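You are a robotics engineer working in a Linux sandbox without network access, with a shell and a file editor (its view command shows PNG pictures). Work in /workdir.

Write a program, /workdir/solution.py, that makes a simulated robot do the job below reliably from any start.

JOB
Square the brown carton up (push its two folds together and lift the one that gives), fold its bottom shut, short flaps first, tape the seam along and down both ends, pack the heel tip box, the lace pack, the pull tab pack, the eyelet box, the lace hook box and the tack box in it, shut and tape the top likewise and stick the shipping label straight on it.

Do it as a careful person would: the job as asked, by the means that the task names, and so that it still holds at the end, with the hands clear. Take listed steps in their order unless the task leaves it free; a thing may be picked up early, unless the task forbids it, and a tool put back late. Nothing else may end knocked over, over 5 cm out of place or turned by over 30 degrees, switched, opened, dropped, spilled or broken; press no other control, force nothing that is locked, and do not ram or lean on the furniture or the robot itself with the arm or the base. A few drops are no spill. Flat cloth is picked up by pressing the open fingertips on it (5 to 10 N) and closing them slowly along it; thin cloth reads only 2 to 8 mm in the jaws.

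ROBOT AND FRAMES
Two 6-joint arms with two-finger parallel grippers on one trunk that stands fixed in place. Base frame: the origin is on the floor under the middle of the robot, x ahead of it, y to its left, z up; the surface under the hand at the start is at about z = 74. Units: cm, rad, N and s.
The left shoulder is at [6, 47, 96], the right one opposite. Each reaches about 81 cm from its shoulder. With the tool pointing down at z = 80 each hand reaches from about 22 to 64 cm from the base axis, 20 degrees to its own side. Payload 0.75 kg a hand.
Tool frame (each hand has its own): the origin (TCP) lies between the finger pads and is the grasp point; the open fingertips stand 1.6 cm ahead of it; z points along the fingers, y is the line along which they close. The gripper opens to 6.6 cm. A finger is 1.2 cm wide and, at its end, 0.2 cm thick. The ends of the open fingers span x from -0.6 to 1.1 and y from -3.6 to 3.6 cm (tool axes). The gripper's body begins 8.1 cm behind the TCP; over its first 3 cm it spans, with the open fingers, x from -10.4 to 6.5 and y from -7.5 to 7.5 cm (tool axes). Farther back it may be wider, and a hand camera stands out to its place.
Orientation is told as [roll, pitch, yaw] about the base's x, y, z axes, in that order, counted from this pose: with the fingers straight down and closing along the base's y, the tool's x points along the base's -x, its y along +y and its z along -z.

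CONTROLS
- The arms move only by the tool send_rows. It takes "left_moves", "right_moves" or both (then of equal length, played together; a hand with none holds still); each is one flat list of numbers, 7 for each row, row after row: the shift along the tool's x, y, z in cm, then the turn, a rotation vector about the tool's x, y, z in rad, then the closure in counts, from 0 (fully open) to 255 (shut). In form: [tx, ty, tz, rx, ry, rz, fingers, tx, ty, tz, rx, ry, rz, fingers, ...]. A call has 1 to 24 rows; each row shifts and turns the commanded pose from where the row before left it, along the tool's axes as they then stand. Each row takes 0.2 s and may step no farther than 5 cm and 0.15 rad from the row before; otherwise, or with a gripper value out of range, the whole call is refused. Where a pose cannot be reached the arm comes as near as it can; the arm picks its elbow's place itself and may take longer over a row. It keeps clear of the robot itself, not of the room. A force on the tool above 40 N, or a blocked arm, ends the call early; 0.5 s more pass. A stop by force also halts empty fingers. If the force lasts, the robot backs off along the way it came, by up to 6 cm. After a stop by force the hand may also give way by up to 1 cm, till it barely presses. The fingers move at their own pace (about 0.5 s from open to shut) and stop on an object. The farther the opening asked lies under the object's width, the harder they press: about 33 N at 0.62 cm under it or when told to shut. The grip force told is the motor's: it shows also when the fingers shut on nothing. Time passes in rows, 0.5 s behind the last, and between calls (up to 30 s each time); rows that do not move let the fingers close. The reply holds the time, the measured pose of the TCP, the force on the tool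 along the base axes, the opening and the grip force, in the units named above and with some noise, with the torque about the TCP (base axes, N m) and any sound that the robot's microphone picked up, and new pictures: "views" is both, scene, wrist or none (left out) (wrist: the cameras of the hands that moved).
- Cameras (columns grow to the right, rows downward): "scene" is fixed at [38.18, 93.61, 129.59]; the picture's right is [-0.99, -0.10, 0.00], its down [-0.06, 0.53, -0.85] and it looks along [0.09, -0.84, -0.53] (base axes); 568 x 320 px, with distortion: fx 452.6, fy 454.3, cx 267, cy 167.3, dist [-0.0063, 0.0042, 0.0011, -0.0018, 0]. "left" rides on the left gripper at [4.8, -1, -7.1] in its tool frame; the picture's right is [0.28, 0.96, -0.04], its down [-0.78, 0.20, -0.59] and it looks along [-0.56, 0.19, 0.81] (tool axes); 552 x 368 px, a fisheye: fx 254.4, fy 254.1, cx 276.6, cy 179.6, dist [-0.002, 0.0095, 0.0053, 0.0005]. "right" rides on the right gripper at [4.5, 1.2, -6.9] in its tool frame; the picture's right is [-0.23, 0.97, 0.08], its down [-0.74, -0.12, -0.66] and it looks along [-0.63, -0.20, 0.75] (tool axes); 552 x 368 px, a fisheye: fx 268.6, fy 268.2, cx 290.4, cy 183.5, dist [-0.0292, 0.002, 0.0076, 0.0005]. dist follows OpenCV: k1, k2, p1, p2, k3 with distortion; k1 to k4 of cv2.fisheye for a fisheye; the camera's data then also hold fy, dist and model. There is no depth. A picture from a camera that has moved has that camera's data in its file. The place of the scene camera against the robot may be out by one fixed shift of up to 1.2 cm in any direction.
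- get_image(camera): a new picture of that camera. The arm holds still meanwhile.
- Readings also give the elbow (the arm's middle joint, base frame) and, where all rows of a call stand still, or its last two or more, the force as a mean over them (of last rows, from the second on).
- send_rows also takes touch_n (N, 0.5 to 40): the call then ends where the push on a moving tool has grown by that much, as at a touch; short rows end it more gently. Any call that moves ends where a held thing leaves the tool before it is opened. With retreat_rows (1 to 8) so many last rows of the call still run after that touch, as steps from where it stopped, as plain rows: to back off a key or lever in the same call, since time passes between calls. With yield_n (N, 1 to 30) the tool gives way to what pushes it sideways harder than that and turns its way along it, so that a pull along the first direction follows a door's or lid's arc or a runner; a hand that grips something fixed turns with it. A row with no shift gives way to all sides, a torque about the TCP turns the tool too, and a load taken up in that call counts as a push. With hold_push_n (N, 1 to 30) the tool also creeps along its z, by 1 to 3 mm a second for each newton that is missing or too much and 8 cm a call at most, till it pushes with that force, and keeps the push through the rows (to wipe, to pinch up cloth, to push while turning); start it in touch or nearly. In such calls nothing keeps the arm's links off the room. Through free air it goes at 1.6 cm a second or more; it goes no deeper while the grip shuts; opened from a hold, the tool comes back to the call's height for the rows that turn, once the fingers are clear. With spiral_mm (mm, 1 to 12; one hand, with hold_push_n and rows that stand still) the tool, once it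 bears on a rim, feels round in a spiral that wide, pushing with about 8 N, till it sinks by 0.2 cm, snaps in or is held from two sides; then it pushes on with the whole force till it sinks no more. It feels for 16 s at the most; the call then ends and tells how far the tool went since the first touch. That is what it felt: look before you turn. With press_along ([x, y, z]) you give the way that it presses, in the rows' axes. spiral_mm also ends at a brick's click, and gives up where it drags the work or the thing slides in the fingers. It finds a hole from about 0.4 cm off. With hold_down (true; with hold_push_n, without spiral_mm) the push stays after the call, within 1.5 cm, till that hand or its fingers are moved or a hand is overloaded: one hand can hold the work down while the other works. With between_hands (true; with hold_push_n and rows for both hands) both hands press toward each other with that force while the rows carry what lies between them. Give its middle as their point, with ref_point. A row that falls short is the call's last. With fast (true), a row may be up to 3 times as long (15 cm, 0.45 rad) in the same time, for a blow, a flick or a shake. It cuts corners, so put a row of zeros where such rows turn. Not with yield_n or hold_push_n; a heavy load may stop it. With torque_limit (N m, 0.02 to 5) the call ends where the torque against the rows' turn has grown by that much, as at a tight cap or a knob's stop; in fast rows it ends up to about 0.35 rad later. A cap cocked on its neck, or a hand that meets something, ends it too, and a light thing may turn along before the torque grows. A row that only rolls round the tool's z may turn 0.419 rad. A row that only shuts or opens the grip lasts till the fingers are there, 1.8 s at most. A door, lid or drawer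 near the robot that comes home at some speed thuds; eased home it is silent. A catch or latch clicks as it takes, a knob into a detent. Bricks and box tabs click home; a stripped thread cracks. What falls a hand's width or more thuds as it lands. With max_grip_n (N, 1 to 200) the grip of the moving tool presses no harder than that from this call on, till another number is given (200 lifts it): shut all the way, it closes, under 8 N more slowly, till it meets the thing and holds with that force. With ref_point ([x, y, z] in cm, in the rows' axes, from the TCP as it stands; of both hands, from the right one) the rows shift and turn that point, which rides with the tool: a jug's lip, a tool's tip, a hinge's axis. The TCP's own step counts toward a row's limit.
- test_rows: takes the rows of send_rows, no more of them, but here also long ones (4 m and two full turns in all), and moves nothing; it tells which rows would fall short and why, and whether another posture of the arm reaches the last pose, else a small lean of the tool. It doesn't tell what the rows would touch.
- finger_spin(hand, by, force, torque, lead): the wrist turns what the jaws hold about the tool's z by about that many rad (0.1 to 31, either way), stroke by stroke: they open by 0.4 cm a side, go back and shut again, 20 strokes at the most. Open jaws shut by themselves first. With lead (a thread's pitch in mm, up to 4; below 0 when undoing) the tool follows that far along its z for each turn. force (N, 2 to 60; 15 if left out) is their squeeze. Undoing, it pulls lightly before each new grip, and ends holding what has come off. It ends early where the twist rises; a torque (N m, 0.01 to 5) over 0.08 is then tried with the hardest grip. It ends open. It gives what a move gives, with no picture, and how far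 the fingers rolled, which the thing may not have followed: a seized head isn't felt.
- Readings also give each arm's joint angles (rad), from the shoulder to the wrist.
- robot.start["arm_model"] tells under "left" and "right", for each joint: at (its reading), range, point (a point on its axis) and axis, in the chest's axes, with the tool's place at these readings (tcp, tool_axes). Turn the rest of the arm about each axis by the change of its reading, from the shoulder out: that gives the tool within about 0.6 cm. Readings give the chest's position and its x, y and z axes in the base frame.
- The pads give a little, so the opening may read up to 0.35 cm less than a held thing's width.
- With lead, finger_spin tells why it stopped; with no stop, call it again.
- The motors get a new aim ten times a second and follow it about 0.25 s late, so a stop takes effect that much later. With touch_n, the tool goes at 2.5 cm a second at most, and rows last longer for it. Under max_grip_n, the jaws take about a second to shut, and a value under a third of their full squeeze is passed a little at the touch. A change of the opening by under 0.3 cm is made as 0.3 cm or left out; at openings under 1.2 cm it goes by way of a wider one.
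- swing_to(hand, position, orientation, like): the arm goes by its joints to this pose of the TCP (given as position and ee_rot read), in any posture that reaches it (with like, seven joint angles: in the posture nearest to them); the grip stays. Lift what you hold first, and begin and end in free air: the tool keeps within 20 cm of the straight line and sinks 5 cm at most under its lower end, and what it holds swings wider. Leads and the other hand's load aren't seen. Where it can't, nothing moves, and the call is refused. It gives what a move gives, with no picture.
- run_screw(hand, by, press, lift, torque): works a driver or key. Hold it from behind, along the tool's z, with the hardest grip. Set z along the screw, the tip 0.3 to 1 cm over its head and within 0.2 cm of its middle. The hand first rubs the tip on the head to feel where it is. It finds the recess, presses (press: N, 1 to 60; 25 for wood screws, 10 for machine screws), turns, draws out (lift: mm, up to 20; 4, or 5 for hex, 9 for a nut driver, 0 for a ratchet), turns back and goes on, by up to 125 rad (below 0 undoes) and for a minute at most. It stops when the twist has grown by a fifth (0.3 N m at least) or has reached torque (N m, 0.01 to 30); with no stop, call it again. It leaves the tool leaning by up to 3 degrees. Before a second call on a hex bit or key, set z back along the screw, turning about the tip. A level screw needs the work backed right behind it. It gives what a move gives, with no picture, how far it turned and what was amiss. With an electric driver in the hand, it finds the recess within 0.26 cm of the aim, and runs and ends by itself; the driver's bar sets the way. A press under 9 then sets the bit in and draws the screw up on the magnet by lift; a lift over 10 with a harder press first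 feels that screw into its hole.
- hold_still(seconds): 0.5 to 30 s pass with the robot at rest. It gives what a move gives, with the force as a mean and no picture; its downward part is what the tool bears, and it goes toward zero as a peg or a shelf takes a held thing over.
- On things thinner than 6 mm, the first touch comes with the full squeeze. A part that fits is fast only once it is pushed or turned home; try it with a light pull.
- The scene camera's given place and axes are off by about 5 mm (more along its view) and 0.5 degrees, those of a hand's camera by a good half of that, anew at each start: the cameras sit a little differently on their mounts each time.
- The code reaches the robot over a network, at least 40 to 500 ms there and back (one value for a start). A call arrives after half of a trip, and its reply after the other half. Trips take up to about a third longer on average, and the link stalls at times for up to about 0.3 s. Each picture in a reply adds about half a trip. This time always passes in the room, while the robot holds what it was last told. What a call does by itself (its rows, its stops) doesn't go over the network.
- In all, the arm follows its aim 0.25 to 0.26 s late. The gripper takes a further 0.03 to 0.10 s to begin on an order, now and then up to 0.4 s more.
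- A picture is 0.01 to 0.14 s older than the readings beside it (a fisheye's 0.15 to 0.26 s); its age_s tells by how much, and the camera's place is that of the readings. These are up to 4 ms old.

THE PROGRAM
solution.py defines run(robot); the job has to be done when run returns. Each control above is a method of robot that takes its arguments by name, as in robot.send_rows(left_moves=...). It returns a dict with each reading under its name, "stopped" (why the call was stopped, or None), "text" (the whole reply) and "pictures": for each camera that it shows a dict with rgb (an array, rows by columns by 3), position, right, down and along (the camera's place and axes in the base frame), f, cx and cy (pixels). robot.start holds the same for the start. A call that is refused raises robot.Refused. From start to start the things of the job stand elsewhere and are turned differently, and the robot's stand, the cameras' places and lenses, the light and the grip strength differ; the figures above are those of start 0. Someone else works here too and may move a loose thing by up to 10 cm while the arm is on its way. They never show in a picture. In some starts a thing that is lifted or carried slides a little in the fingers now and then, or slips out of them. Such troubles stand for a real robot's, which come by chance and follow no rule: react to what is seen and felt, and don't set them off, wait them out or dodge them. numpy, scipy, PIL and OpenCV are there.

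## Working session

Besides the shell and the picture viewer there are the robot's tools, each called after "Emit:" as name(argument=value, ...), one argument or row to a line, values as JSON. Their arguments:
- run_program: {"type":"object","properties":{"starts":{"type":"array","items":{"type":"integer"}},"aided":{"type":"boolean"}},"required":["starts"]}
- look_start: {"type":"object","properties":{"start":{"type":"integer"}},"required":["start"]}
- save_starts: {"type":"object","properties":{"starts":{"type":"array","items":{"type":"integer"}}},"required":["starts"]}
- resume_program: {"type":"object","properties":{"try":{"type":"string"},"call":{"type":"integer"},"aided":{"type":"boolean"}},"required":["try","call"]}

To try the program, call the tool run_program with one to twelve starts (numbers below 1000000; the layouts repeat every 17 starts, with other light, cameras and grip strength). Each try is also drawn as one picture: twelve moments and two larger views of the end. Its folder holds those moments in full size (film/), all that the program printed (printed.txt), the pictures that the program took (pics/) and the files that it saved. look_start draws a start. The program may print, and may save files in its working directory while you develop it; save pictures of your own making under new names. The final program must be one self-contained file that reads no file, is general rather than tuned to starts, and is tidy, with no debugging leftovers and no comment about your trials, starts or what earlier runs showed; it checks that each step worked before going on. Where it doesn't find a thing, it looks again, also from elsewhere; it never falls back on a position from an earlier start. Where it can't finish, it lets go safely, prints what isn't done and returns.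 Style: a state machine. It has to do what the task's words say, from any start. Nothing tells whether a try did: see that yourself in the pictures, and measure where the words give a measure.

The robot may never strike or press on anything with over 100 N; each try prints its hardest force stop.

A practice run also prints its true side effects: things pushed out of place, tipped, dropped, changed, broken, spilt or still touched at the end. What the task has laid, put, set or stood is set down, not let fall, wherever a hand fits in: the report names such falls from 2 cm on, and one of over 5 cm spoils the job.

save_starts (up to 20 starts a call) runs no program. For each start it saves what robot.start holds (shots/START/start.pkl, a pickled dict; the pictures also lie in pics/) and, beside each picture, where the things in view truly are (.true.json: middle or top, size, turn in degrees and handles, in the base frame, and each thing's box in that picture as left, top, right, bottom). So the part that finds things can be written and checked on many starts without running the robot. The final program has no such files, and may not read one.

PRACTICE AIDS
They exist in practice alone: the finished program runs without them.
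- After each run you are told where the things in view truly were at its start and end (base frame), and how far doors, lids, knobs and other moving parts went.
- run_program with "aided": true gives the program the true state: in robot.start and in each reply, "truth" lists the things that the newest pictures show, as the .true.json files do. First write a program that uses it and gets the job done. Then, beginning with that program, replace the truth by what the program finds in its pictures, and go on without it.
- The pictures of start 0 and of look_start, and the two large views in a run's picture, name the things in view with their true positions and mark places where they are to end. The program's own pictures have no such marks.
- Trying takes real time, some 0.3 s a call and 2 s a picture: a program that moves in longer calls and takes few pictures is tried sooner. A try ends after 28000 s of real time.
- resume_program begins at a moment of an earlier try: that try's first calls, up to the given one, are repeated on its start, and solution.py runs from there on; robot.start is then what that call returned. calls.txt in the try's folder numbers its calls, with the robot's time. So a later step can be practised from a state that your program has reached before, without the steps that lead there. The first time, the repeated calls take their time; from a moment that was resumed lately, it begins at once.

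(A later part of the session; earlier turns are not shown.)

```bash
cd /workdir && sed -n 270,303p src/h_job.py; cat src/g_fold.py
```

```text
            item, half = self.see_item(name)
        (take, _), (put, _) = min(itertools.product(self.plans_on(name), self.plans_in(name)),
                                  key=lambda pair: pair[0][0].cost + pair[1][0].cost + ((pair[0][1] - pair[1][1]) / 18) ** 2)
        print("   pack", name, take.choice, _, take.cost, put.cost)
        if put.cost > self.limit:
            raise Setback("the hand does not reach into the carton")
        self.begin(take, gap(take.width))
        off = self.confirm(name, arm, item, [(Pose(), half)], edge_tint(name))
        self.go({arm: [pose.moved(off) for pose in take.ways[arm]]}, pace=1.0)
        self.settle(arm, within=0.25)
        self.go({arm: [(None, SHUT)]}, max_grip_n=15)
        if abs(arm.width - 2 * half[1]) > 1.2:
            raise Setback("the hand has missed the " + name)
        held = take.ways[arm][1].inv() * item
        arm.carry(np.array([(*held(s * (half[0] - half[1]), 0, 0), half[1] * 1.15) for s in (-1, 1)]), (0.1, held.p))
        self.carried = name, take, self.things.pop(name)
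        self.lifted.add(name)
        self.follow(take, 0, 1)
        self.begin(put, pace=3.0)
        self.confirm_carton()
        self.follow(put, 1, 3, pace=1.2)
        self.settle(arm, within=0.25)
        self.follow(put, 3, pace=0.8)
        self.carried = None
        self.things[name] = [(arm.pose * held, half)]
        arm.carry()
        self.set_grip([arm], gap(arm.width + 0.9), max_grip_n=200)
        self.go({arm: [put.ways[arm][3].ahead(-2.5)] + put.ways[arm][1::-1]})

    def see_inside(self, name):
        """Look into the carton for an item, and note where it lies."""
        for lean in (0.12, 0.35, -0.1):
            views = self.look((self.left, self.floor()(self.slot(name) / 2, 0, 0), 33, self.floor().R @ (lean * np.sign(self.slot(name)), 0, -1)))
            self.see_carton(views=views + self.pictures("scene"))


class Mover(Watcher):
    """Bringing the carton to a place where the hands have room for the next step."""
    FLAT_SITE, FOLDING_SITE, PACKING_SITE, TAPING_SITE = (41, -2, -90), (43, 0, -90), (41, 8, -78), (42, -10, -35)

    def cost_at(self, carton, planners):
        was, self.carton, cost = self.carton, carton, 0.0
        for planner in planners:
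            cost += planner().cost if cost < self.limit else 0
        self.carton = was
        return cost

    def leeway(self, carton):
        """How far a carton is from the nearest thing, or from hanging too far over the table's edge."""
        boxes = carton.boxes()
        spots = np.array(list(itertools.product(np.linspace(-1, 1, 9), [0], np.linspace(-1, 1, 4))))
        points = boxes.p[:, None] + np.einsum("bij,bcj->bci", boxes.R, spots * boxes.half[:, None])
        inside = min(cv2.pointPolygonTest(self.outline, (x, y), True) for x, y, _ in boxes.corners()[:4, [0, 1]].reshape(-1, 3))
        return min(Boxes(sum(self.things.values(), FRAME)).distance(points).min(), inside + 2.5)

    def plan_shift(self, there):
        stages = [self.carton.toward(there, s) for s in np.linspace(0, 1, 5)]
        if not there.stands():
            return self.plan_drag(stages)
        upright = [k for k in range(4) if abs(there.upper_folds()[k]) < 0.25]
        if self.carton.corner != there.corner:
            return self.plan_each({arm: self.pinches(stages, [self.carton.short_toward(arm)], [0]) for arm in self.arms.values()},
                                  without=["carton"], width=4)
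        if FRONT in upright or BACK in upright:
            ways = self.pinches(stages, [k for k in upright if k in (FRONT, BACK)], (-8, -4, 0, 4, 8))
            bias = [3 * (1 + way[1].R[2, 2]) + 0.05 * norm(way[1].p - self.carton.middle()) - 0.6 for way in ways]
            return min(self.plan(arm, ways, bias, without=["carton"], width=4) for arm in self.arms.values())
        return self.plan_carry(stages)

    def plan_drag(self, stages):
        """Both hands press on the flat carton."""
        frames = [Pose((*carton.middle()[:2], self.table + 2 * CARD + above), rz(wrap(yaw_of(carton.pose) + SQUARE, math.pi)))
                  for carton, above in [(stages[0], 5)] + [(carton, 0.2) for carton in stages] + [(stages[-1], 5)]]
        ways = {arm: [[frame * tips((x, -arm.link.sign * y, 0), aim(arm.link.sign * heading, 79), 0.25) for frame in frames]
                      for x in (0, -8) for y in (12, 17) for heading in (90, 45)] for arm in self.arms.values()}
        return self.plan_each(ways, bias=np.repeat((0, 1), 4), touch=["table"], without=["carton"], width=6.6)

    @staticmethod
    def pinches(stages, flaps, places):
        """Ways for a hand that comes from above round an upright flap."""
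        stages = [(stages[0], 6)] + [(carton, 0) for carton in stages] + [(stages[-1], 6)]
        return [[carton.crease(k, carton.upper_folds()[k]) * tips((along, 0, FLAP - 3.3 + above), ry(rad(180 + tilt)) @ rz(rad(spin)))
                 for carton, above in stages] for k in flaps for along in places for tilt in range(-45, 46, 15) for spin in (0, 180)]

    def plan_carry(self, stages):
        """Both open hands astride two opposite upright edges."""
        def hands(carton, loose, dip, spin, diagonal):
            frame = Pose((*carton.middle()[:2], max(carton.middle()[2] - 1, self.table + 6)), rz(yaw_of(carton.pose) + half_turn))
            headings = [90 + 90 * s - 45 * diagonal for s in (-1, 1)]
            return tuple(frame * tips((s * (LONG / 2 + CARD), -s * diagonal * (SHORT / 2 + CARD), 0), aim(heading, dip, spin), 0.25)
                         .moved(rz(rad(heading))[:, 0] * (3.3 - loose)) for s, heading in zip((-1, 1), headings))

        half_turn = math.pi * (stages[2].pose.R[1, 0] > 0)
        ways = [[hands(stages[0], 6, *hold)] + [hands(carton, -0.6, *hold) for carton in stages] + [hands(stages[-1], 6, *hold)]
                for hold in itertools.product((15, 30, 45), (0, 180), (1, -1))]
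        return self.plan_both(ways, without=["carton"], width=6.6)

    def bring_to_site(self, usual, *planners, corner=None):
        """Move the carton, if that serves the steps to come or it has to be given another corner. Tells whether it was moved."""
        here, shape = self.carton, Carton(self.carton.pose, corner or self.carton.corner, self.carton.folds)
        middle, spread = vec(*usual[:2], yaw_of(here.pose) + wrap(rad(usual[2]) - yaw_of(here.pose), math.pi)), vec(10, 12, 0.5)
        strays = np.random.default_rng(0).uniform(-1.7, 1.7, (5000, 3))
        least, best, tried = math.inf if corner else self.cost_at(here, planners) - 1, None, np.full((1, 3), 9.0)
        needed = min(0.3, self.leeway(here) - 0.5)
        for spacing, stray in itertools.product((0.6, 0.3, 0.1), [np.zeros(3)] + sorted(strays, key=norm)):
            if stray @ stray + 0.7 + len(tried) / 25 > least or len(tried) > 200 or np.linalg.norm(tried - stray, axis=1).min() < spacing:
                continue
            there = shape.at(*middle + stray * spread)
            if self.leeway(there) > 0.5 and all(self.leeway(here.toward(there, s)) > needed for s in (0.5, 0.25, 0.75)):
                tried = np.vstack([tried, stray])
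                cost = stray @ stray + max(2 - self.leeway(there), 0) ** 2 + self.cost_at(there, planners)
                plan = self.plan_shift(there) if cost < least else None
                if plan and plan.cost < self.limit and cost + plan.cost / 2 < least:
                    least, best = cost + plan.cost / 2, (plan, there)
        print("   site", len(tried), least)
        if best:
            self.shift(*best)
        return bool(best)

    def shift(self, plan, there):
        pinched = plan.width < 6
        self.park(*(arm for arm in self.arms.values() if arm not in plan.ways))
        self.begin(plan, gap(plan.width))
        self.confirm_carton()
        self.follow(plan, 1, 2, pace=1.2)
        if pinched:
            self.set_grip(plan.ways, SHUT)
        self.doubts.append(self.carton.toward(there, 0.5))
        self.carton = there
        for first in (2, 4):
            if not there.stands():
                self.press(dict.fromkeys(plan.ways, -UP), 22, 1.3)
            self.follow_pressing(plan, first, first + 2, pace=0.9)
        if pinched:
            self.set_grip(plan.ways, gap(plan.width))
        self.follow(plan, -1, pace=1.2)
        self.see_carton()


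class Folder(Mover):
    """Opening, turning and folding the carton."""
    RISING = ((20, 0, 68, 0, 2.6), (35, 0, 66, 0, 1.9), (50, 0.25, 58, 0, 1.4), (65, 0.7, 50, 0, 1.2), (80, 1, 42, 0.5, 1.0), (94, 1, 37, 1.3, 0.8))
    BENDING = ((104, 1.1, 0.7), (116, 0.6, 0.5), (126, 0.2, 0.3), (134, 0, 0.2), (130, 0, 0.2), (110, 0, 0.2), (100, -0.5, 0), (85, -4, 0))
    CREASING = ((0, 4), (0, 1), (20, 0), (40, 0), (60, 0), (80, 0), (95, 0), (103, 0), (80, 0), (55, 1), (40, 4))

    def along_carton(self):
        """The arm at the carton's left wall and the one at its right wall."""
        return (self.left, self.right)[::1 if self.carton.pose.R[1, 0] < 0 else -1]

    def opened(self, skid):
        return Carton(self.carton.pose * Pose((skid, 0, 0)), rad(80))

    def at_folds(self, finger, corner, foot=0.0, deep=0.0, push=0.0, lifts=(-0.25, 0.0), dip=68):
        """One hand as a stop at the fold that stays down, and one astride the fold that gives, a finger (1 or -1) so deep under it."""
        site = Pose((*self.carton.pose(-LONG / 2, SHORT / 2, 0)[:2], self.table), rz(yaw_of(self.carton.pose)))
        c, s = math.cos(rad(corner)), math.sin(rad(corner))
        fold = vec(foot + LONG + (SHORT - deep) * c + CARD * s - push, 0, CARD + (SHORT - deep) * s - CARD * c + lifts[1])
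        return (site * tips((foot, 0, CARD + lifts[0]), aim(0, dip), -0.25),
                site * tips(fold, aim(180, np.interp(corner, (90, 140), (70, 52)), -90 * finger), 0.25, 3.3 * finger))

    def plan_opening(self):
        """The carton skids toward the lifting hand as it opens; the cost takes in standing it up from there."""
        now, plans, rising = math.degrees(self.carton.corner), [], np.array(self.RISING).T
        rising = np.array([np.interp(np.maximum(rising[0], now), rising[0], column) for column in rising])
        rising[1] -= rising[1, 0]
        for finger, skid in itertools.product((-1, 1), (8, 13)):
            hands = lambda *stage, **more: self.at_folds(finger, *stage, **more)
            way = [hands(now, -1, 0, -1.6, lifts, rising[2, 0]) for lifts in ((7, 7), (0.4, -0.6))]
            way += [hands(corner, share * skid, deep, push, (0.5 if share else 0, 0), dip) for corner, share, dip, deep, push in rising.T]
            skid *= rising[1, -1]
            way += [(hands(0, skid - back, lifts=(lift, 0), dip=44)[0], way[-1][1]) for back, lift in ((4, 6), (22, 20))]
            way += [(way[-1][0], hands(corner, skid, deep, push)[1]) for corner, deep, push in self.BENDING]
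            plan = self.plan_both([way], 0.2 * (finger + 1) + 0.1 * (skid - 8), self.along_carton(),
                                  touch=["board"], without=["carton", "table"], width=6.6, margin=1.5)
            plan.choice = finger, skid
            plan.cost += min(self.cost_at(self.opened(skid), [self.plan_turning] * int(plan.cost < self.limit)) / 2, 10)
            plans.append(plan)
        return min(plans)

    def lift_fold(self, plan):
        """Feel for the table, push the folds of the flat carton together, and lift the one that gives."""
        (stop, lifter), finger = self.along_carton(), plan.choice[0]
        squeeze = lambda: (lifter.pose.p - lifter.goal.p - stop.pose.p + stop.goal.p) @ self.carton.pose.R[:, 0]
        play = lambda pairs, pace: self.go(dict(zip((stop, lifter), map(list, zip(*pairs)))), pace=pace)
        play([self.at_folds(finger, 0, -1, 0, -1.6, (-0.25, -0.5))], 1.2)
        low = stop.pose(-0.25, 0, TIP)[2] - self.table - CARD
        high = lifter.pose(0.25, 3.3 * finger, TIP)[2] - self.table + (1.0, 1.1, 0.85)[self.setbacks % 3]
        pinch = lambda push, lift=0, foot=0, off=0: self.at_folds(finger, 0, foot, 0, push, (low + off, high + lift))
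        play([pinch(-1.6, 0, -1, 0.3), pinch(-0.7, off=0.1), pinch(-0.7)], 1.2)
        self.settle(lifter, within=0.1)
        play([pinch(2.8), pinch(2.9, 2.5)], 0.4)
        print("   pinch", low, high, squeeze())
        self.check(squeeze() > 1.5, "a hand has slipped off its fold")
        rising = list(zip(*plan.ways.values()))[2:4]
        play(rising, 0.5)
        print("   given", squeeze())
        if not 0.7 < squeeze() < 2.8:
            play([rising[0], pinch(1, 2.5)], 1.2)
            raise Setback("the fold does not give")

    def open_up(self):
        """Raise the fold, and bend the creases past square so that they stay."""
        plan = self.plan_opening()
        self.begin(plan, OPEN)
        self.confirm_carton()
        self.follow(plan, 1, 2, pace=1.2)
        self.doubts += [Carton(self.carton.pose, rad(corner)) for corner in (15, 45)]
        if self.carton.is_flat():
            self.lift_fold(plan)
        else:
            self.follow(plan, 2, 4, pace=0.8)
        self.carton = self.opened(plan.choice[1])
        self.follow(plan, 4, 8, pace=1.2)
        self.follow(plan, 8, 10)
        self.follow(plan, 10, 14, pace=1.2)
        self.wait(5)
        self.follow(plan, 14, pace=1.2)
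        self.see_carton()

    def on_flap(self, k, fold, dip, spin, off=0.0, skew=0.0, reach=6.0, along=0.0):
        """The fingertips on the outer face of an upper flap."""
        out = self.carton.crease(k).R[:, 1]
        return tips(self.carton.crease(k, rad(fold))(along, CARD / 2 + off, reach),
                    aim(math.degrees(math.atan2(-out[1], -out[0])) + skew, dip, spin), 0.25)

    def overfold(self):
        """How far the short flaps are bent in so that they stay down; the goods leave less room for it."""
        return 142 if self.carton.upper_end() == BOTTOM else 122

    def plan_short(self):
        stages = [(0, 4), (0, 1)] + [(fold, 0) for fold in np.linspace(15, self.overfold(), 8)]
        ways = {arm: [[self.on_flap(self.carton.short_toward(arm), fold, np.interp(fold, (0, 130), (40, dip)), spin, off, skew, 5.6) for fold, off in stages]
                      for dip in (65, 75, 85) for spin in (0, 180) for skew in (0, -12, 12)] for arm in self.arms.values()}
        for way in sum(ways.values(), []):
            way.append(way[-1].ahead(-15))
        return self.plan_each(ways, touch=["carton"], without=self.carton.upper_parts()[1::2], width=6.6, margin=1.0)

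    def fold_short(self):
        plan = self.plan_short()
        self.begin(plan, OPEN)
        self.confirm_carton()
        self.follow(plan, 1, -1, pace=1.0)
        self.carton.upper_folds()[1::2] = rad(0.6 * self.overfold())
        self.wait(10)
        self.follow(plan, -1)
        self.see_carton()

    def pushes(self, k, stages, places):
        return [[self.on_flap(k, fold, np.interp(fold, (0, 90), dips), spin, off, skew, along=along) for fold, off in stages]
                for dips in ((15, 40), (25, 60)) for spin in (0, 90, 180, 270) for skew in (-50, -25, 0, 25, 50) for along in places]

    def plan_tuck(self):
        """One hand holds both short flaps down while the other folds a long flap over them."""
        carton, plans = self.carton, []
        for holder, k in itertools.product(self.arms.values(), (FRONT, BACK)):
            lid = Pose(carton.lid().p, axes(UP, y=-carton.crease(k).R[:, 1]))
            sweep = [(carton.crease(k, rad(fold)).ahead(FLAP / 2), (LONG / 2, CARD / 2, FLAP / 2)) for fold in range(0, 91, 15)]
            wedges = [[lid * tips((0, y, z), aim(-90, dip, spin + twist), 0.25) for z in (11, 4, -2)]
                      for y in (2.8, 3.5, 4.2) for dip in (84, 90, 96) for spin in (0, 180) for twist in (0, -10, 10)]
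            hold = self.plan(holder, wedges, margin=1.2, without=carton.upper_parts()[1::2], width=6.6, extra=sweep)
            if hold.cost < self.limit:
                push = self.plan(self.other(holder), self.pushes(k, self.CREASING, (-7, 7)), touch=["carton"], without=carton.upper_parts(),
                                 width=0, other=hold.angles[holder][-1])
                hold = Plan(hold.cost + push.cost, {**hold.ways, **push.ways}, {**hold.angles, **push.angles}, k)
            plans.append(hold)
        return min(plans)

    def tuck(self):
        plan = self.plan_tuck()
        self.begin(plan, OPEN, SHUT)
        self.confirm_carton()
        (holder, wedge), (folder, push) = plan.ways.items()
        self.go({holder: wedge[1:]}, pace=1.2)
        self.settle(holder, within=0.5)
        self.go({folder: push[1:-3]}, pace=0.8)
        self.carton.upper_folds()[[LEFT, RIGHT, plan.choice]] = np.radians((87, 87, 52))
        self.wait(8)
        self.go({holder: wedge[1::-1]})
        self.go({folder: push[-3:]})
        self.see_carton()

    def plan_long(self):
        """Both long flaps are pressed down; one that has been folded before goes ahead and steadies the carton."""
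        ways = {}
        for arm in self.arms.values():
            k = self.carton.facing(0, arm.link.sign)
            ahead = self.carton.upper_folds()[k] > 0.5
            stages = ((35, 4), (50, 0), (75, 0)) + ((103, 0),) * 8 + self.CREASING[-3:] if ahead else self.CREASING[:1] * 3 + self.CREASING
            ways[arm] = self.pushes(k, stages, [0])
        slant = [abs(skew) / 50 + 0.6 * (spin % 180 > 0) for _ in range(2) for spin in (0, 90, 180, 270) for skew in (-50, -25, 0, 25, 50)]
        return self.plan_each(ways, bias=slant, touch=["carton"], without=self.carton.upper_parts(), width=1.5)

    def fold_long(self):
        plan = self.plan_long()
        self.begin(plan, gap(1.5))
        self.confirm_carton()
        self.follow(plan, 1, -3, pace=1.0)
        self.carton.upper_folds()[:] = np.radians((53, 88, 53, 88))
        self.wait(8)
        self.follow(plan, -3)
        self.see_carton()

    def plan_turning(self):
        """Both hands press on the short walls and turn the carton about its long axis, till the end that is to be shut next is up.

        The plan's choice is how the carton lies after each quarter turn.
        """
        carton, plans = self.carton, []
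        level = rz(wrap(yaw_of(carton.pose) + SQUARE, math.pi) - SQUARE)
        first = Pose(carton.middle() + carton.pose.R[:, 2] * 2 * bool(self.taped), level)
        held = Carton(first.inv() * Pose(carton.middle(), carton.pose.R), SQUARE, carton.folds)
        profile, end = held.boxes().corners().reshape(-1, 3), held.pose.R[:, 2] * (TOP if self.taped else BOTTOM)

        def frame(angle, lift=0.0):
            return Pose((*first.p[:2], self.table + lift - (profile @ rx(angle)[2]).min()), level @ rx(angle))

        def hand(frame, side, spin, loose):
            R = frame.R @ aim(90 + 90 * side, 0, side * spin)
            return tips(frame(side * (LONG / 2 + CARD + loose), 0, 0), R @ ry(np.clip(-R[2, 0] / 4, -0.12, 0.17)))

        for whole in (angle for angle in SQUARE * vec(1, -1, 2, -2) if rx(angle)[2] @ end > 0.7):
            lifted = [frame(angle, 2.3) for angle in np.linspace(0, whole, 9)]
            stages = [(frame(0, 2), 4), (frame(0), 1), (frame(0), -0.3)] + [(each, -0.3) for each in lifted]
            stages += [(frame(whole), -0.3), (frame(whole), 1), (frame(whole, 2), 4)]
            spins = [spin for spin in range(0, 360, 15) if abs(aim(0, 0, spin)[:, 1] @ end) < 0.72 and (self.taped or spin % 90 == 45)]
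            plan = self.plan_both([[(hand(each, -1, spin, loose), hand(each, 1, spin, loose)) for each, loose in stages] for spin in spins],
                                  without=["carton"], width=6.6, margin=1.5)
            turned = lambda frame: Carton(frame * held.pose, SQUARE, carton.folds)
            plan.cost += 5 * max(1.5 - min(self.leeway(turned(each)) for each in lifted[1:]), 0)
            plan.choice = [turned(frame(angle)) for angle in np.linspace(0, whole, 1 + round(abs(whole) / SQUARE))[1:]]
            plans.append(plan)
        return min(plans)

    def make_room(self):
        """Push the lying carton along, if that gives the hands more room at its ends."""
        carton = self.carton
        slid = lambda by: Carton(carton.pose * Pose((by, 0, 0)), carton.corner, carton.folds)
        by = min(range(-12, 13, 2), key=lambda by: 2.5 * bool(by) + abs(by) / 10 + self.cost_at(slid(by), [self.plan_turning]))
        if by:
            site = Pose(carton.middle(), axes(UP, x=carton.pose.R[:, 0] * by))
            ways = [[site * tips((x - LONG / 2 - CARD, 0, 0), aim(0, dip, spin), 0.25) for x in (-3, abs(by), abs(by) - 3)]
                    for dip in (15, 30, 45) for spin in (0, 180)]
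            plan = self.plan(self.along_carton()[by < 0], ways, without=["carton"], width=6.6)
            self.park(*(arm for arm in self.arms.values() if arm not in plan.ways))
            self.begin(plan, OPEN)
            self.carton = slid(by)
            self.follow(plan, 1, pace=1.0)
            self.see_carton()

    def turn_over(self):
        plan = self.plan_turning()
        self.begin(plan, OPEN)
        self.confirm_carton()
        self.follow(plan, 1, 3, pace=1.0)
        self.press({arm: unit(way[2].p - way[1].p) for arm, way in plan.ways.items()}, 20, 1.1)
        self.doubts += plan.choice
        self.follow_pressing(plan, 3, -2, pace=1.0)
        self.carton = plan.choice[-1]
        self.follow(plan, -2, pace=1.0)
        self.see_carton()
```

```bash
cd /workdir && cat src/f_work.py src/d_plan.py src/c_motion.py
```

```text
class Worker(Body):
    """The arms in the room: what stands where, and planned moves among it."""

    def __init__(self, robot):
        super().__init__(robot)
        self.table = 74.0
        self.outline = None
        self.carton = None
        self.things = {}
        self.setbacks = 0

    @property
    def limit(self):
        """The highest cost of a plan that is carried out; after setbacks a tighter one will do."""
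        return 14 + 4 * self.setbacks

    @staticmethod
    def check(holds, complaint):
        if not holds:
            raise Setback(complaint)

    def other(self, arm):
        return self.right if arm is self.left else self.left

    def space(self, arm, touch=(), without=(), width=None, other=None, extra=()):
        """The room for one arm, with the other one in a posture; the parts of the carton go by their numbers."""
        groups = dict(self.things, extra=extra, table=[(Pose((60, 0, self.table - 10)), (60, 90, 10))])
        groups.update({k: [part] for k, part in enumerate(self.carton.boxes().parts if self.carton else ())})
        named = lambda name, names: name in names or (isinstance(name, int) and "carton" in names)
        parts = lambda touched: [part for name, group in groups.items() for part in group
                                 if not named(name, without) and named(name, touch) == touched]
        return Space(arm, parts(False), parts(True), None if other is None else self.other(arm).balls(other), width)

    def rated(self, arm, ways, bias=0.0, margin=2.0, **room):
        cost, q = self.space(arm, **room).rate(ways, np.asarray(bias), margin)
        return [Plan(cost[i], {arm: way}, {arm: q[i]}, i, room.get("width")) for i, way in enumerate(ways)]

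    def plan(self, arm, ways, bias=0.0, **room):
        """The best of these ways for one hand."""
        return min(self.rated(arm, ways, bias, **room))

    def plan_both(self, ways, bias=0.0, arms=None, **room):
        """The best of these ways for both hands, each a list of pairs of poses."""
        first, second = (self.rated(arm, [[pair[i] for pair in way] for way in ways], np.divide(bias, 2), **room)
                         for i, arm in enumerate(arms or self.arms.values()))
        return self.best_together(zip(first, second), room["width"])

    def plan_each(self, ways, **room):
        """The best way for each hand out of its own, such that the two keep apart."""
        return self.best_together(itertools.product(*(sorted(self.rated(arm, own, **room))[:20] for arm, own in ways.items())), room["width"])

    @staticmethod
    def best_together(pairs, width):
        best = Plan(math.inf, {}, {})
        for first, second in sorted(pairs, key=lambda pair: pair[0].cost + pair[1].cost):
            if first.cost + second.cost < best.cost:
                best = min(best, first.join(second, width))
        return best

    def begin(self, plan, *grips, pace=4.0):
        """Bring the hands to where a plan begins, and a hand that has no part in it out of the way."""
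        if plan.cost > self.limit:
            raise Setback("the hands have no room to work")
        for arm, q in plan.angles.items():
            idle = self.other(arm)
            if idle not in plan.angles and ball_gaps(*arm.balls(q), *idle.balls(idle.goal_q)).min() < 5:
                self.park(idle)
        self.travel({arm: q[0] for arm, q in plan.angles.items()}, *grips, pace=pace)

    def follow(self, plan, first, last=None, **options):
        self.go({arm: way[first:last] for arm, way in plan.ways.items()}, **options)

    def press(self, pushes, force, give):
        """Move each hand on in its direction till it bears with this force, or its arm gives by so much."""
        for _ in range(6):
            steps = {arm: min((force + arm.force @ way) / 25, give + (arm.pose.p - arm.goal.p) @ way) for arm, way in pushes.items()}
            if max(steps.values()) > 0.12:
                self.go({arm: [arm.goal.moved(step * pushes[arm])] for arm, step in steps.items() if step > 0.12})
        print("   pressed", [(round(-arm.force @ way), round((arm.goal.p - arm.pose.p) @ way, 1)) for arm, way in pushes.items()])

    def follow_pressing(self, plan, first, last, **options):
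        """Go on with a plan, as far off it as pressing has brought the hands."""
        self.go({arm: [pose.moved(arm.goal.p - way[first - 1].p) for pose in way[first:last]] for arm, way in plan.ways.items()}, **options)

    def go(self, ways, **options):
        if not self.move(ways, **options):
            raise Setback(self.halt)

    def wait(self, seconds):
        self.take(self.robot.hold_still(seconds=seconds))

    def set_grip(self, arms, grip, **options):
        self.go({arm: [(None, grip), None, None] for arm in arms}, **options)

    def travel(self, goals, *grips, pace=4.0):
        """Bring arms to their postures through free air, and set their fingers on the way."""
        grips = dict(zip(goals, itertools.cycle(grips or [arm.grip for arm in goals])))

        def route(arm, other):
            space = self.space(arm, width=max(arm.width, 6.6 * (1 - grips[arm] / 255)), other=other)
            return [arm.goal_q] + space.route(arm.goal_q, goals[arm])

        def swept(arm, path):
            middles, radii = arm.balls(np.vstack([np.linspace(a, b, 8) for a, b in zip(path, path[1:])]), 6.6)
            return middles[:, ::2].reshape(-1, 3), np.tile(radii[::2], len(middles))

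        def arrives(paths, again=2):
            for arm in paths:
                arm.trim = np.zeros(6)
            ways = {arm: [(stage, grips[arm]) for q in path[1:] for stage in (q, None)] for arm, path in paths.items()}
            self.check(self.move(ways, pace=pace) or self.halt == self.OUT_OF_REACH, self.halt)
            for arm in paths:
                if np.abs(arm.q - goals[arm]).max() > 0.15 or norm(arm.pose.p - arm.link.frames(goals[arm])[2].p) > 1:
                    print("   astray", arm.side, arm.q - goals[arm])
                    self.anchor(arm)
                    self.check(again, "the %s arm does not get through" % arm.side)
                    arrives({arm: route(arm, self.other(arm).goal_q)}, again - 1)

        room = lambda arm: ball_gaps(*arm.balls(goals[arm]), *self.other(arm).balls(self.other(arm).goal_q))
        order = sorted(goals, key=room, reverse=True)
        if len(goals) == 2:
            paths = {arm: route(arm, None) for arm in goals}
            if ball_gaps(*swept(self.left, paths[self.left]), *swept(self.right, paths[self.right])) > 5:
                return arrives(paths)
            if room(order[0]) < 2:
                self.park(order[1])
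        for arm in order:
            arrives({arm: route(arm, self.other(arm).goal_q)})

    def park(self, *arms):
        self.travel({arm: arm.link.postures(Pose(arm.link.shoulder * (1, 0.9, 1) + (30, 0, 8), aim(0, 90)))[0] for arm in arms})


class Watcher(Worker):
    """Looking: where to look from, and what the pictures tell of the room."""

    def __init__(self, robot):
        super().__init__(robot)
        self.eyes = {"left": Eye(self.left), "right": Eye(self.right), "scene": Eye()}
        self.taped = set()
        self.doubts = []

    def pictures(self, *names):
        return [View(self.robot.get_image(camera=name)["pictures"][name], self.eyes[name], self.arms.values()) for name in names]

    def glances(self, arm, target, away, dips=(25, 40, 55, 70, 85), other=None):
        """Postures in which the hand's camera has a free view of a place: their costs, angles and lines of sight."""
        s = arm.link.sign
        gaze, eye = axes(vec(-0.27, -0.13 * s, 0.95), x=vec(1, 0, 0)).T, vec(4.65, 1.1 * s, -7)
        lines = [aim(heading, dip) for dip in dips for heading in np.arange(0, 360, 22 / math.cos(rad(min(dip, 76))))]
        frames = [(line @ rz(roll), away * far) for line in lines for roll in np.arange(10) * math.pi / 5 for far in (0.85, 1, 1.25)]
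        sight, far = np.array([R[:, 2] for R, _ in frames]), np.array([d for _, d in frames])
        space = self.space(arm, width=6.6, other=self.other(arm).goal_q if other is None else other)
        cost, q = space.rate([[Pose(target - R[:, 2] * d - R @ gaze @ eye, R @ gaze)] for R, d in frames], 2 * np.abs(far / away - 1), 4.0)
        between = target - sight[:, None] * (far[:, None] * np.linspace(0.2, 1, 6))[..., None]
        cost += 3 * (ball_gaps(between, np.full(6, 3.0), *space.other) < 0)
        return cost, q[:, 0], sight

    def look(self, *wishes):
        """Pictures by the hands' cameras; a wish is (arm, place, about how far from it, about what line of sight)."""
        goals = {}
        for arm, target, away, sight in wishes:
            other = goals.get(self.other(arm), self.other(arm).goal_q * (len(wishes) == 1))
            cost, q, lines = self.glances(arm, np.asarray(target, float), away, other=other)
            cost += 8 * (1 - lines @ unit(sight)) + 0.15 * np.abs(q - arm.goal_q).sum(1)
            if cost.min() > 25:
                raise Setback("the %s hand finds no place to look from" % arm.side)
            goals[arm] = q[cost.argmin()]
        self.travel(goals, OPEN)
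        return self.pictures(*(arm.side for arm in goals))

    def look_round(self, arm, target, count=8):
        """Pictures of a place from postures that are as unlike as can be."""
        self.park(self.other(arm))
        cost, q, _ = self.glances(arm, target, 33, (40, 55, 70, 85))
        q, chosen, views = q[cost < max(2.0, np.sort(cost)[20])], [arm.goal_q], []
        for _ in range(count):
            chosen.append(q[np.min([np.linalg.norm((q - c) * (2, 2, 2, 1, 1.3, 0.6), axis=1) for c in chosen], 0).argmax()])
        del chosen[0]
        while chosen:
            self.travel({arm: chosen.pop(int(np.argmin([np.abs(c - arm.goal_q).sum() for c in chosen])))})
            views += self.pictures(arm.side)
        return views

    def search(self, name, arm, place, away, finder, views=()):
        """Find a thing in the pictures at hand, or else in new ones of a place and from round about it. Gives its pose and size."""
        views = list(views)
        for x, y in [(0, 0)] * (1 + bool(views)) + [(-1, -1), (1, 1), (-1, 1), (1, -1)]:
            if views:
                sure, pose, scale = finder(views, 11 + 6 * abs(x))
                print("   search", name, sure, pose.p)
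                if sure > 0.45:
                    return pose, scale
            views += self.look((arm, np.add(place, (7 * x, 7 * y, 0)), away * (1 + abs(x) / 4), (0.3 * x, 0.3 * y, -1)))
            views[-1].hide(self.carton.boxes())
        raise Setback("the %s is not to be found" % name)

    def confirm(self, name, arm, pose, parts, tint):
        """Make sure that a thing has not been moved while the hand was on its way to it. Gives how far off it is seen."""
        sure, seen, _ = locate(self.pictures(arm.side), parts, tint, [(0, pose)], (0.5, 0.5, 0.08, 0.1, 0.02))
        off = (seen(parts[0][0].p) - pose(parts[0][0].p)) * (1, 1, 0)
        print("   confirm", name, sure, seen.p - pose.p, yaw_of(seen) - yaw_of(pose))
        self.check(sure > 0.25 - 0.07 * self.setbacks and norm(off) < 0.9 + 0.2 * self.setbacks, "the %s is no longer where it was" % name)
        return off * (sure > 0.65)

    def see_carton(self, views=()):
        """Find the carton anew, about as it is believed to be or else as it may have been left. Gives the pictures."""
        views, expected = list(views), dict.fromkeys([self.carton] + self.doubts)
        for swing in (0, 35):
            if swing or not views:
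                views += self.look(*((arm, self.carton.middle(), 36 + swing / 5, aim(arm.link.sign * (45 + swing), 50 + swing / 2)[:, 2])
                                     for arm in self.arms.values() if not len(arm.load))) + self.pictures("scene")
            shifts = itertools.product((-7, 0, 7), (-7, 0, 7), (-0.35, 0.35)) if swing else [(0, 0, 0)]
            fit, carton, _ = max(((*fit_carton(views, carton, self.taped, shift), carton is not self.carton) for shift in shifts for carton in expected),
                                 key=lambda found: found[0].share - 0.12 * found[2])
            print("   carton share %.2f" % fit.share)
            if fit.share > (0.45 if swing else 0.6):
                self.carton, self.doubts = carton, [carton]
                return views
        raise Setback("the carton is not to be made out")

    def confirm_carton(self):
        """Make sure that the carton has not been moved while the hands were on their way."""
        for names in (["scene"], SIDES):
            fit = Fit(self.pictures(*names), lambda x: self.carton.at(*x).boxes(), self.carton.site(), (0.2, 0.2, 0.02), CARDBOARD, slip=0.7)
            print("   confirm carton", fit.run(5, 3).share, fit.points)
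            if fit.share > 0.45:
                return
        raise Setback("the carton is no longer where it was")


FRAME = [(Pose((-10, 0, 63.3)), (30, 62, 20)), (Pose((6, 47, 88)), (7, 7, 10)), (Pose((6, -47, 88)), (7, 7, 10))]


def ball_gaps(a, ra, b, rb):
    """Least gap between two sets of balls."""
    d = (a ** 2).sum(-1)[..., None] + (b ** 2).sum(-1)[..., None, :] - 2 * a @ np.swapaxes(b, -1, -2)
    return (np.sqrt(np.maximum(d, 0)) - ra[:, None] - rb).min((-1, -2))


class Space:
    """What one arm has to keep clear of: things, the work (which its finger ends and load may touch) and the other arm."""
    LEVER = vec(55, 55, 45, 22, 24, 12)

    def __init__(self, arm, things, work=(), other=None, width=None):
        self.arm, self.other, self.width = arm, other, width
        self.things, self.work = Boxes(list(things) + FRAME), Boxes(work)

    def clearance(self, q):
        c, r = self.arm.balls(q, self.width)
        links = len(Arm.LINK_RADII)
        free = (self.things.distance(c[..., :-1, :]) - r[:-1]).min(-1)
        body = np.r_[FINGER_ENDS:len(r) - links - 1 - len(self.arm.load), len(r) - links - 1:len(r)]
        free = np.minimum(free, (self.work.distance(c[..., body, :]) - r[body]).min(-1))
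        free = np.minimum(free, ball_gaps(c[..., :-links - 1, :], r[:-links - 1], c[..., 2 - links:, :], r[2 - links:]))
        if self.other is not None:
            free = np.minimum(free, ball_gaps(c, r, *self.other) - 0.5)
        if self.arm.load_up is not None:
            free = np.minimum(free, 12 + 40 * (self.arm.link.sweep(q)[2] @ self.arm.load_up)[..., 2])
        return free

    def rate(self, ways, bias=0.0, margin=2.0):
        """Cost of each way (equally long lists of poses) in its better posture, and the joint angles along it."""
        link = self.arm.link
        q = link.solve(np.array([[a.p for a in way] for way in ways]), np.array([[a.R for a in way] for way in ways]))
        q = np.unwrap(q, axis=2)
        slack = link.slack(q - self.arm.offsets).min(-1)
        bend = np.abs(q[..., 4]).min(-1)
        jump = np.abs(np.diff(q[..., 3], axis=2, prepend=q[..., :1, 3])).max(-1)
        cost = bias + 30 * np.maximum(0.25 - slack, 0) ** 2 + 15 * np.maximum(0.5 - bend, 0) ** 2
        cost = cost + 0.03 * np.abs(q[:, :, 0] - self.arm.goal_q).sum(-1) + 0.1 * (q[:, :, 0, 4] < 0)
        cost += (np.maximum(link.span(q).max(-1) + 4 * self.arm.mass[0] - 54.5, 0) / 2.4) ** 2
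        cost[(slack < 0.03) | (bend < 0.17) | (jump > 1.3)] = np.inf
        usable = np.isfinite(cost)
        if usable.any():
            free = self.clearance(q[usable]).min(-1)
            cost[usable] += 4 * (np.maximum(margin - free, 0) / margin) ** 2 + 20 * np.maximum(-free, 0)
        best, each = cost.argmin(0), np.arange(len(ways))
        return cost[best, each], q[best, each]

    def route(self, start, end, margin=2.0):
        """Postures that lead from start to end through free air."""
        ends = self.clearance(np.array([start, end]))
        span = lambda a, b: np.linalg.norm((a - b) * self.LEVER, axis=-1)

        def reached(a, b):
            line = np.linspace(a, b, int(span(a, b) / 1.2) + 2)
            need = np.minimum(ends[0] + 0.04 * span(line, start), ends[1] + 0.04 * span(line, end)) - 0.15
            blocked = np.flatnonzero(self.clearance(line) < np.minimum(need, margin))
            return (line[max(blocked[0] - 2, 0)], False) if len(blocked) else (b, True)

        def branch(tree, i):
            return [] if i < 0 else branch(tree, tree[1][i]) + [tree[0][i]]

        def grow(tree, toward):
            i = int(span(np.array(tree[0]), toward).argmin())
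            q, whole = reached(tree[0][i], toward)
            tree[0].append(q)
            tree[1].append(i)
            return q, whole

        if reached(start, end)[1]:
            return [end]
        chance = np.random.default_rng(0)
        low = np.maximum(Linkage.LOW + 0.2, (-0.9, -1.2, 0.95, -3, -1.6, -3))
        high = np.minimum(Linkage.HIGH - 0.2, (1.7, 1.0, 2.7, 3, 1.9, 3))
        trees, found = (([start], [-1]), ([end], [-1])), []
        for n in range(900):
            spread = vec(0.4, 0.4, 0.4, 0.6, 0.6, 0.8) * min(0.5 + n / 60, 2.5)
            toward = start + (end - start) * chance.uniform(0, 1) + spread * (chance.normal(size=6) - (0, 0.7, 0.2, 0, 0, 0))
            if grow(trees[1 - n % 2], grow(trees[n % 2], np.clip(toward, low, high))[0])[1]:
                path = branch(trees[0], len(trees[0][0]) - 1) + branch(trees[1], len(trees[1][0]) - 1)[-2::-1]
                found.append(self.shorten(path, lambda a, b: reached(a, b)[1]))
            if len(found) >= 4 or (found and n > 100):
                return min(found, key=lambda path: span(np.array(path[1:]), np.array(path[:-1])).sum())[1:]
        raise Setback("the %s arm finds no free way" % self.arm.side)

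    @staticmethod
    def shorten(path, open_between):
        for _ in range(3):
            i = 1
            while i < len(path) - 1:
                if open_between(path[i - 1], path[i + 1]):
                    del path[i]
                    continue
                nearer = 0.7 * path[i] + 0.15 * (path[i - 1] + path[i + 1])
                if open_between(path[i - 1], nearer) and open_between(nearer, path[i + 1]):
                    path[i] = nearer
                i += 1
        return path


class Plan:
    """A way (a list of poses) for one hand or for each of the two, with the joint angles along it and what it costs."""

    def __init__(self, cost, ways, angles, choice=0, width=6.6):
        self.cost, self.ways, self.angles, self.choice, self.width = cost, ways, angles, choice, width

    def __lt__(self, other):
        return self.cost < other.cost

    def join(self, other, width):
        """This plan played together with one for the other hand."""
        angles = {**self.angles, **other.angles}
        apart = ball_gaps(*(part for arm, q in angles.items() for part in arm.balls(q, width))).min()
        crowding = max(2.5 - apart, 0) ** 2 + 20 * max(0.5 - apart, 0)
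        return Plan(self.cost + other.cost + crowding, {**self.ways, **other.ways}, angles, self.choice, width)


TIP = 1.6
OPEN, SHUT = 0, 255


def tips(point, R, x=0.0, y=0.0):
    """Tool pose that puts the fingertips, or a spot beside them, at this point."""
    return Pose(np.asarray(point, float) - R @ (x, y, TIP), R)


def gap(width):
    """Closure that gives this opening."""
    return float(np.clip(255 * (1 - width / 6.6), 0, 255))


class Setback(Exception):
    """A step did not go as it should."""


class Arm:
    """One arm: where it truly is, where it is meant to be, and what it has been told."""
    FRICTION = vec(2.7, 10.0, 4.5, 3.2, 5.0, 3.8) / 1000
    BINDING = vec(0, 1.5, 0.7, 0, 0, 0) / 1000
    SAG = vec(0, 3.25, 1.7, 13, 8, 8) / 1000
    LINK_RADII = (4.2, 4.0, 3.5, 3.5, 3.0, 3.0, 4.5, 4.5, 3.5, 3.5)

    def __init__(self, side, start):
        self.side = side
        self.link = Linkage(side, np.add(start["chest position"], start["arm_model"][side]["point"][1]))
        self.offsets = np.zeros(6)
        self.grip = OPEN
        self.carry()
        self.read(start)
        self.rebase()

    def carry(self, balls=np.zeros((0, 4)), mass=(0, (0, 0, 0)), up=None):
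        """Note what the hand holds: its shape, its mass and middle, and the side of it that has to stay up."""
        self.load, self.mass, self.load_up = balls, mass, up

    def read(self, reply):
        self.reading = joints_read(reply, self.side)
        self.force = np.array(reply[self.side + "_contact_force"], float)
        self.torque = np.array(reply[self.side + "_ft_torque"], float)
        self.width = reply[self.side + "_width"]

    @property
    def q(self):
        return self.reading + self.offsets

    @property
    def pose(self):
        return self.link.frames(self.q)[2]

    @property
    def goal(self):
        return self.link.frames(self.goal_q)[2]

    def rebase(self):
        self.goal_q = self.q
        self.drift, self.trim = np.zeros(6), np.zeros(6)
        self.told = self.order(self.q, self.drift)

    def lead(self, q, drift):
        """How far the soft joints have to be asked beyond q to come to rest there."""
        weight = self.link.weight(q, self.mass)
        return (self.FRICTION + self.BINDING * np.abs(weight)) * drift - self.SAG * weight

    def order(self, q, drift):
        return self.link.frames(q - self.offsets + self.lead(q, drift) + self.trim)[2]

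    def balls(self, q, width=None, loaded=True):
        """Middles and radii of the balls of hand, load and links, for each of the postures."""
        elbow, wrist, R = self.link.sweep(np.asarray(q))
        own = np.vstack([hand_balls(self.side, self.width if width is None else width), self.load[:None if loaded else 0], (-0.7, 0, -16, 3.8)])
        hand = wrist[..., None, :] + (own[:, :3] + (0, 0, Linkage.HAND)) @ np.swapaxes(R, -1, -2)
        links = [wrist + (elbow - wrist) * s for s in np.linspace(0, 1, 7)]
        links += [elbow + (self.link.shoulder - elbow) * s for s in (0.2, 0.4, 0.6)]
        return np.concatenate([hand, np.stack(links, -2)], -2), np.r_[own[:, 3], self.LINK_RADII]

    def leg(self, q0, target, n):
        """Joint angles of n steps to a pose (in a straight line) or to a posture."""
        if isinstance(target, Pose):
            start, steps = self.link.frames(q0)[2], [q0]
            for i in range(n):
                steps.append(self.link.nearest(start.toward(target, (i + 1) / n), steps[-1]))
            return steps[1:]
        return [q0 + (target - q0) * (i + 1) / n for i in range(n)]

    def leg_rows(self, q0, target, pace):
        steps = [q0] + self.leg(q0, target, 8)
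        poses = [self.link.frames(q)[2] for q in steps]
        length = sum(norm(b.p - a.p) for a, b in zip(poses, poses[1:]))
        angle = sum(norm(turn_of(a.R.T @ b.R)) for a, b in zip(poses, poses[1:]))
        joints = np.abs(np.diff(steps, axis=0)).sum(0).max()
        return max(1, math.ceil(max(length / pace, angle / min(0.125, 0.05 + 0.04 * pace), joints / 0.25) - 1e-3))


class Body:
    """Both arms and the calls that move them."""
    OUT_OF_REACH = "a pose is out of reach"

    def __init__(self, robot):
        self.robot = robot
        self.arms = {side: Arm(side, robot.start) for side in SIDES}
        self.left, self.right = self.arms["left"], self.arms["right"]
        self.reply, self.heard, self.halt = robot.start, "", None

    def take(self, reply):
        self.reply = reply
        for arm in self.arms.values():
            arm.read(reply)

    def move(self, ways, pace=2.0, **options):
        """Play a list of stages for each arm: a pose, a posture or None (stay), alone or paired with a closure."""
        tracks = {arm: [(arm.goal_q, arm.drift, arm.grip, arm.told)] for arm in ways}
        for i in range(max(map(len, ways.values()))):
            stages = {}
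            for arm, way in ways.items():
                q, _, grip, _ = tracks[arm][-1]
                stage = way[i] if i < len(way) else None
                target, grip = stage if isinstance(stage, tuple) else (stage, grip)
                stages[arm] = q, q if target is None else target, grip
            n = max(arm.leg_rows(q, target, pace) for arm, (q, target, _) in stages.items())
            for arm, (q0, target, grip) in stages.items():
                for q in arm.leg(q0, target, n):
                    before, drift = tracks[arm][-1][:2]
                    drift = np.clip(drift + (q - before) / 0.003, -1, 1)
                    tracks[arm].append((q, drift, grip, arm.order(q, drift)))
        return self.play(tracks, options, 2 * (pace <= 2 or any(arm.link.span(row[0]) > 54 for arm in ways for row in tracks[arm])))

    def play(self, tracks, options, again):
        """Send the tracks as rows. The joints' friction can trip the force limit, so after such a stop they may be taken up again."""
        rows = []
        for i in range(1, len(next(iter(tracks.values())))):
            steps = [track[i - 1][3].inv() * track[i][3] for track in tracks.values()]
            n = 1 + int(max(max(norm(s.p) / 4.9, norm(turn_of(s.R)) / 0.148) for s in steps))
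            rows += [{arm: track[i][:3] + (track[i - 1][3].toward(track[i][3], (j + 1) / n),) for arm, track in tracks.items()}
                     for j in range(n)]
        size = math.ceil(len(rows) / math.ceil(len(rows) / 24))
        for first in range(0, len(rows), size):
            moves = {arm.side + "_moves": [] for arm in tracks}
            for row in rows[first:first + size]:
                for arm, state in row.items():
                    step = arm.told.inv() * state[3]
                    arm.goal_q, arm.drift, arm.grip, arm.told = state
                    moves[arm.side + "_moves"] += [float(v) for v in (*step.p, *turn_of(step.R), arm.grip)]
            self.take(self.robot.send_rows(**moves, **options))
            self.heard += self.reply["text"] + "\n"
            self.halt = self.reply["stopped"] or ("out of reach" in self.reply["text"] and self.OUT_OF_REACH)
            if self.halt:
                row = re.search(r"stopped in row (\d+)", self.reply["text"])
                for arm in tracks:
                    self.anchor(arm)
                if not (again and row and "force" in self.halt):
                    return False
                rest = rows[first + max(int(row[1]) - 2, 0):]
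                return self.play({arm: [(None, None, None, arm.told)] + [row[arm] for row in rest] for arm in tracks}, options, again - 1)
        return True

    def anchor(self, arm):
        """Rows are relative: tell the arm its own pose once, so that the commanded pose is known."""
        arm.rebase()
        angles = Rotation.from_matrix(arm.told.R @ FINGERS_DOWN).as_euler("xyz")
        try:
            self.take(self.robot.swing_to(hand=arm.side, position=arm.told.p.tolist(), orientation=angles.tolist(),
                                          like=self.reply[arm.side + "_joint angles"]))
        except self.robot.Refused as e:
            print("   anchor refused", e)

    def settle(self, *arms, within=0.15):
        """Correct what is left between the goal and the true pose."""
        for _ in range(3):
            off = [arm for arm in arms if norm(arm.goal.p - arm.pose.p) > within]
            if not off:
                return
            for arm in off:
                error = arm.goal_q - arm.q
                told = arm.link.nearest(arm.told, arm.reading) + arm.offsets
                back = (error * arm.drift < 0) & (np.abs(error) > 0.002)
                arm.drift = np.where(back, np.sign(error), arm.drift)
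                arm.trim = np.where(back, arm.trim, told + error * (np.abs(error) > 0.001) - arm.goal_q - arm.lead(arm.goal_q, arm.drift))
            self.move({arm: [None] for arm in off})
```

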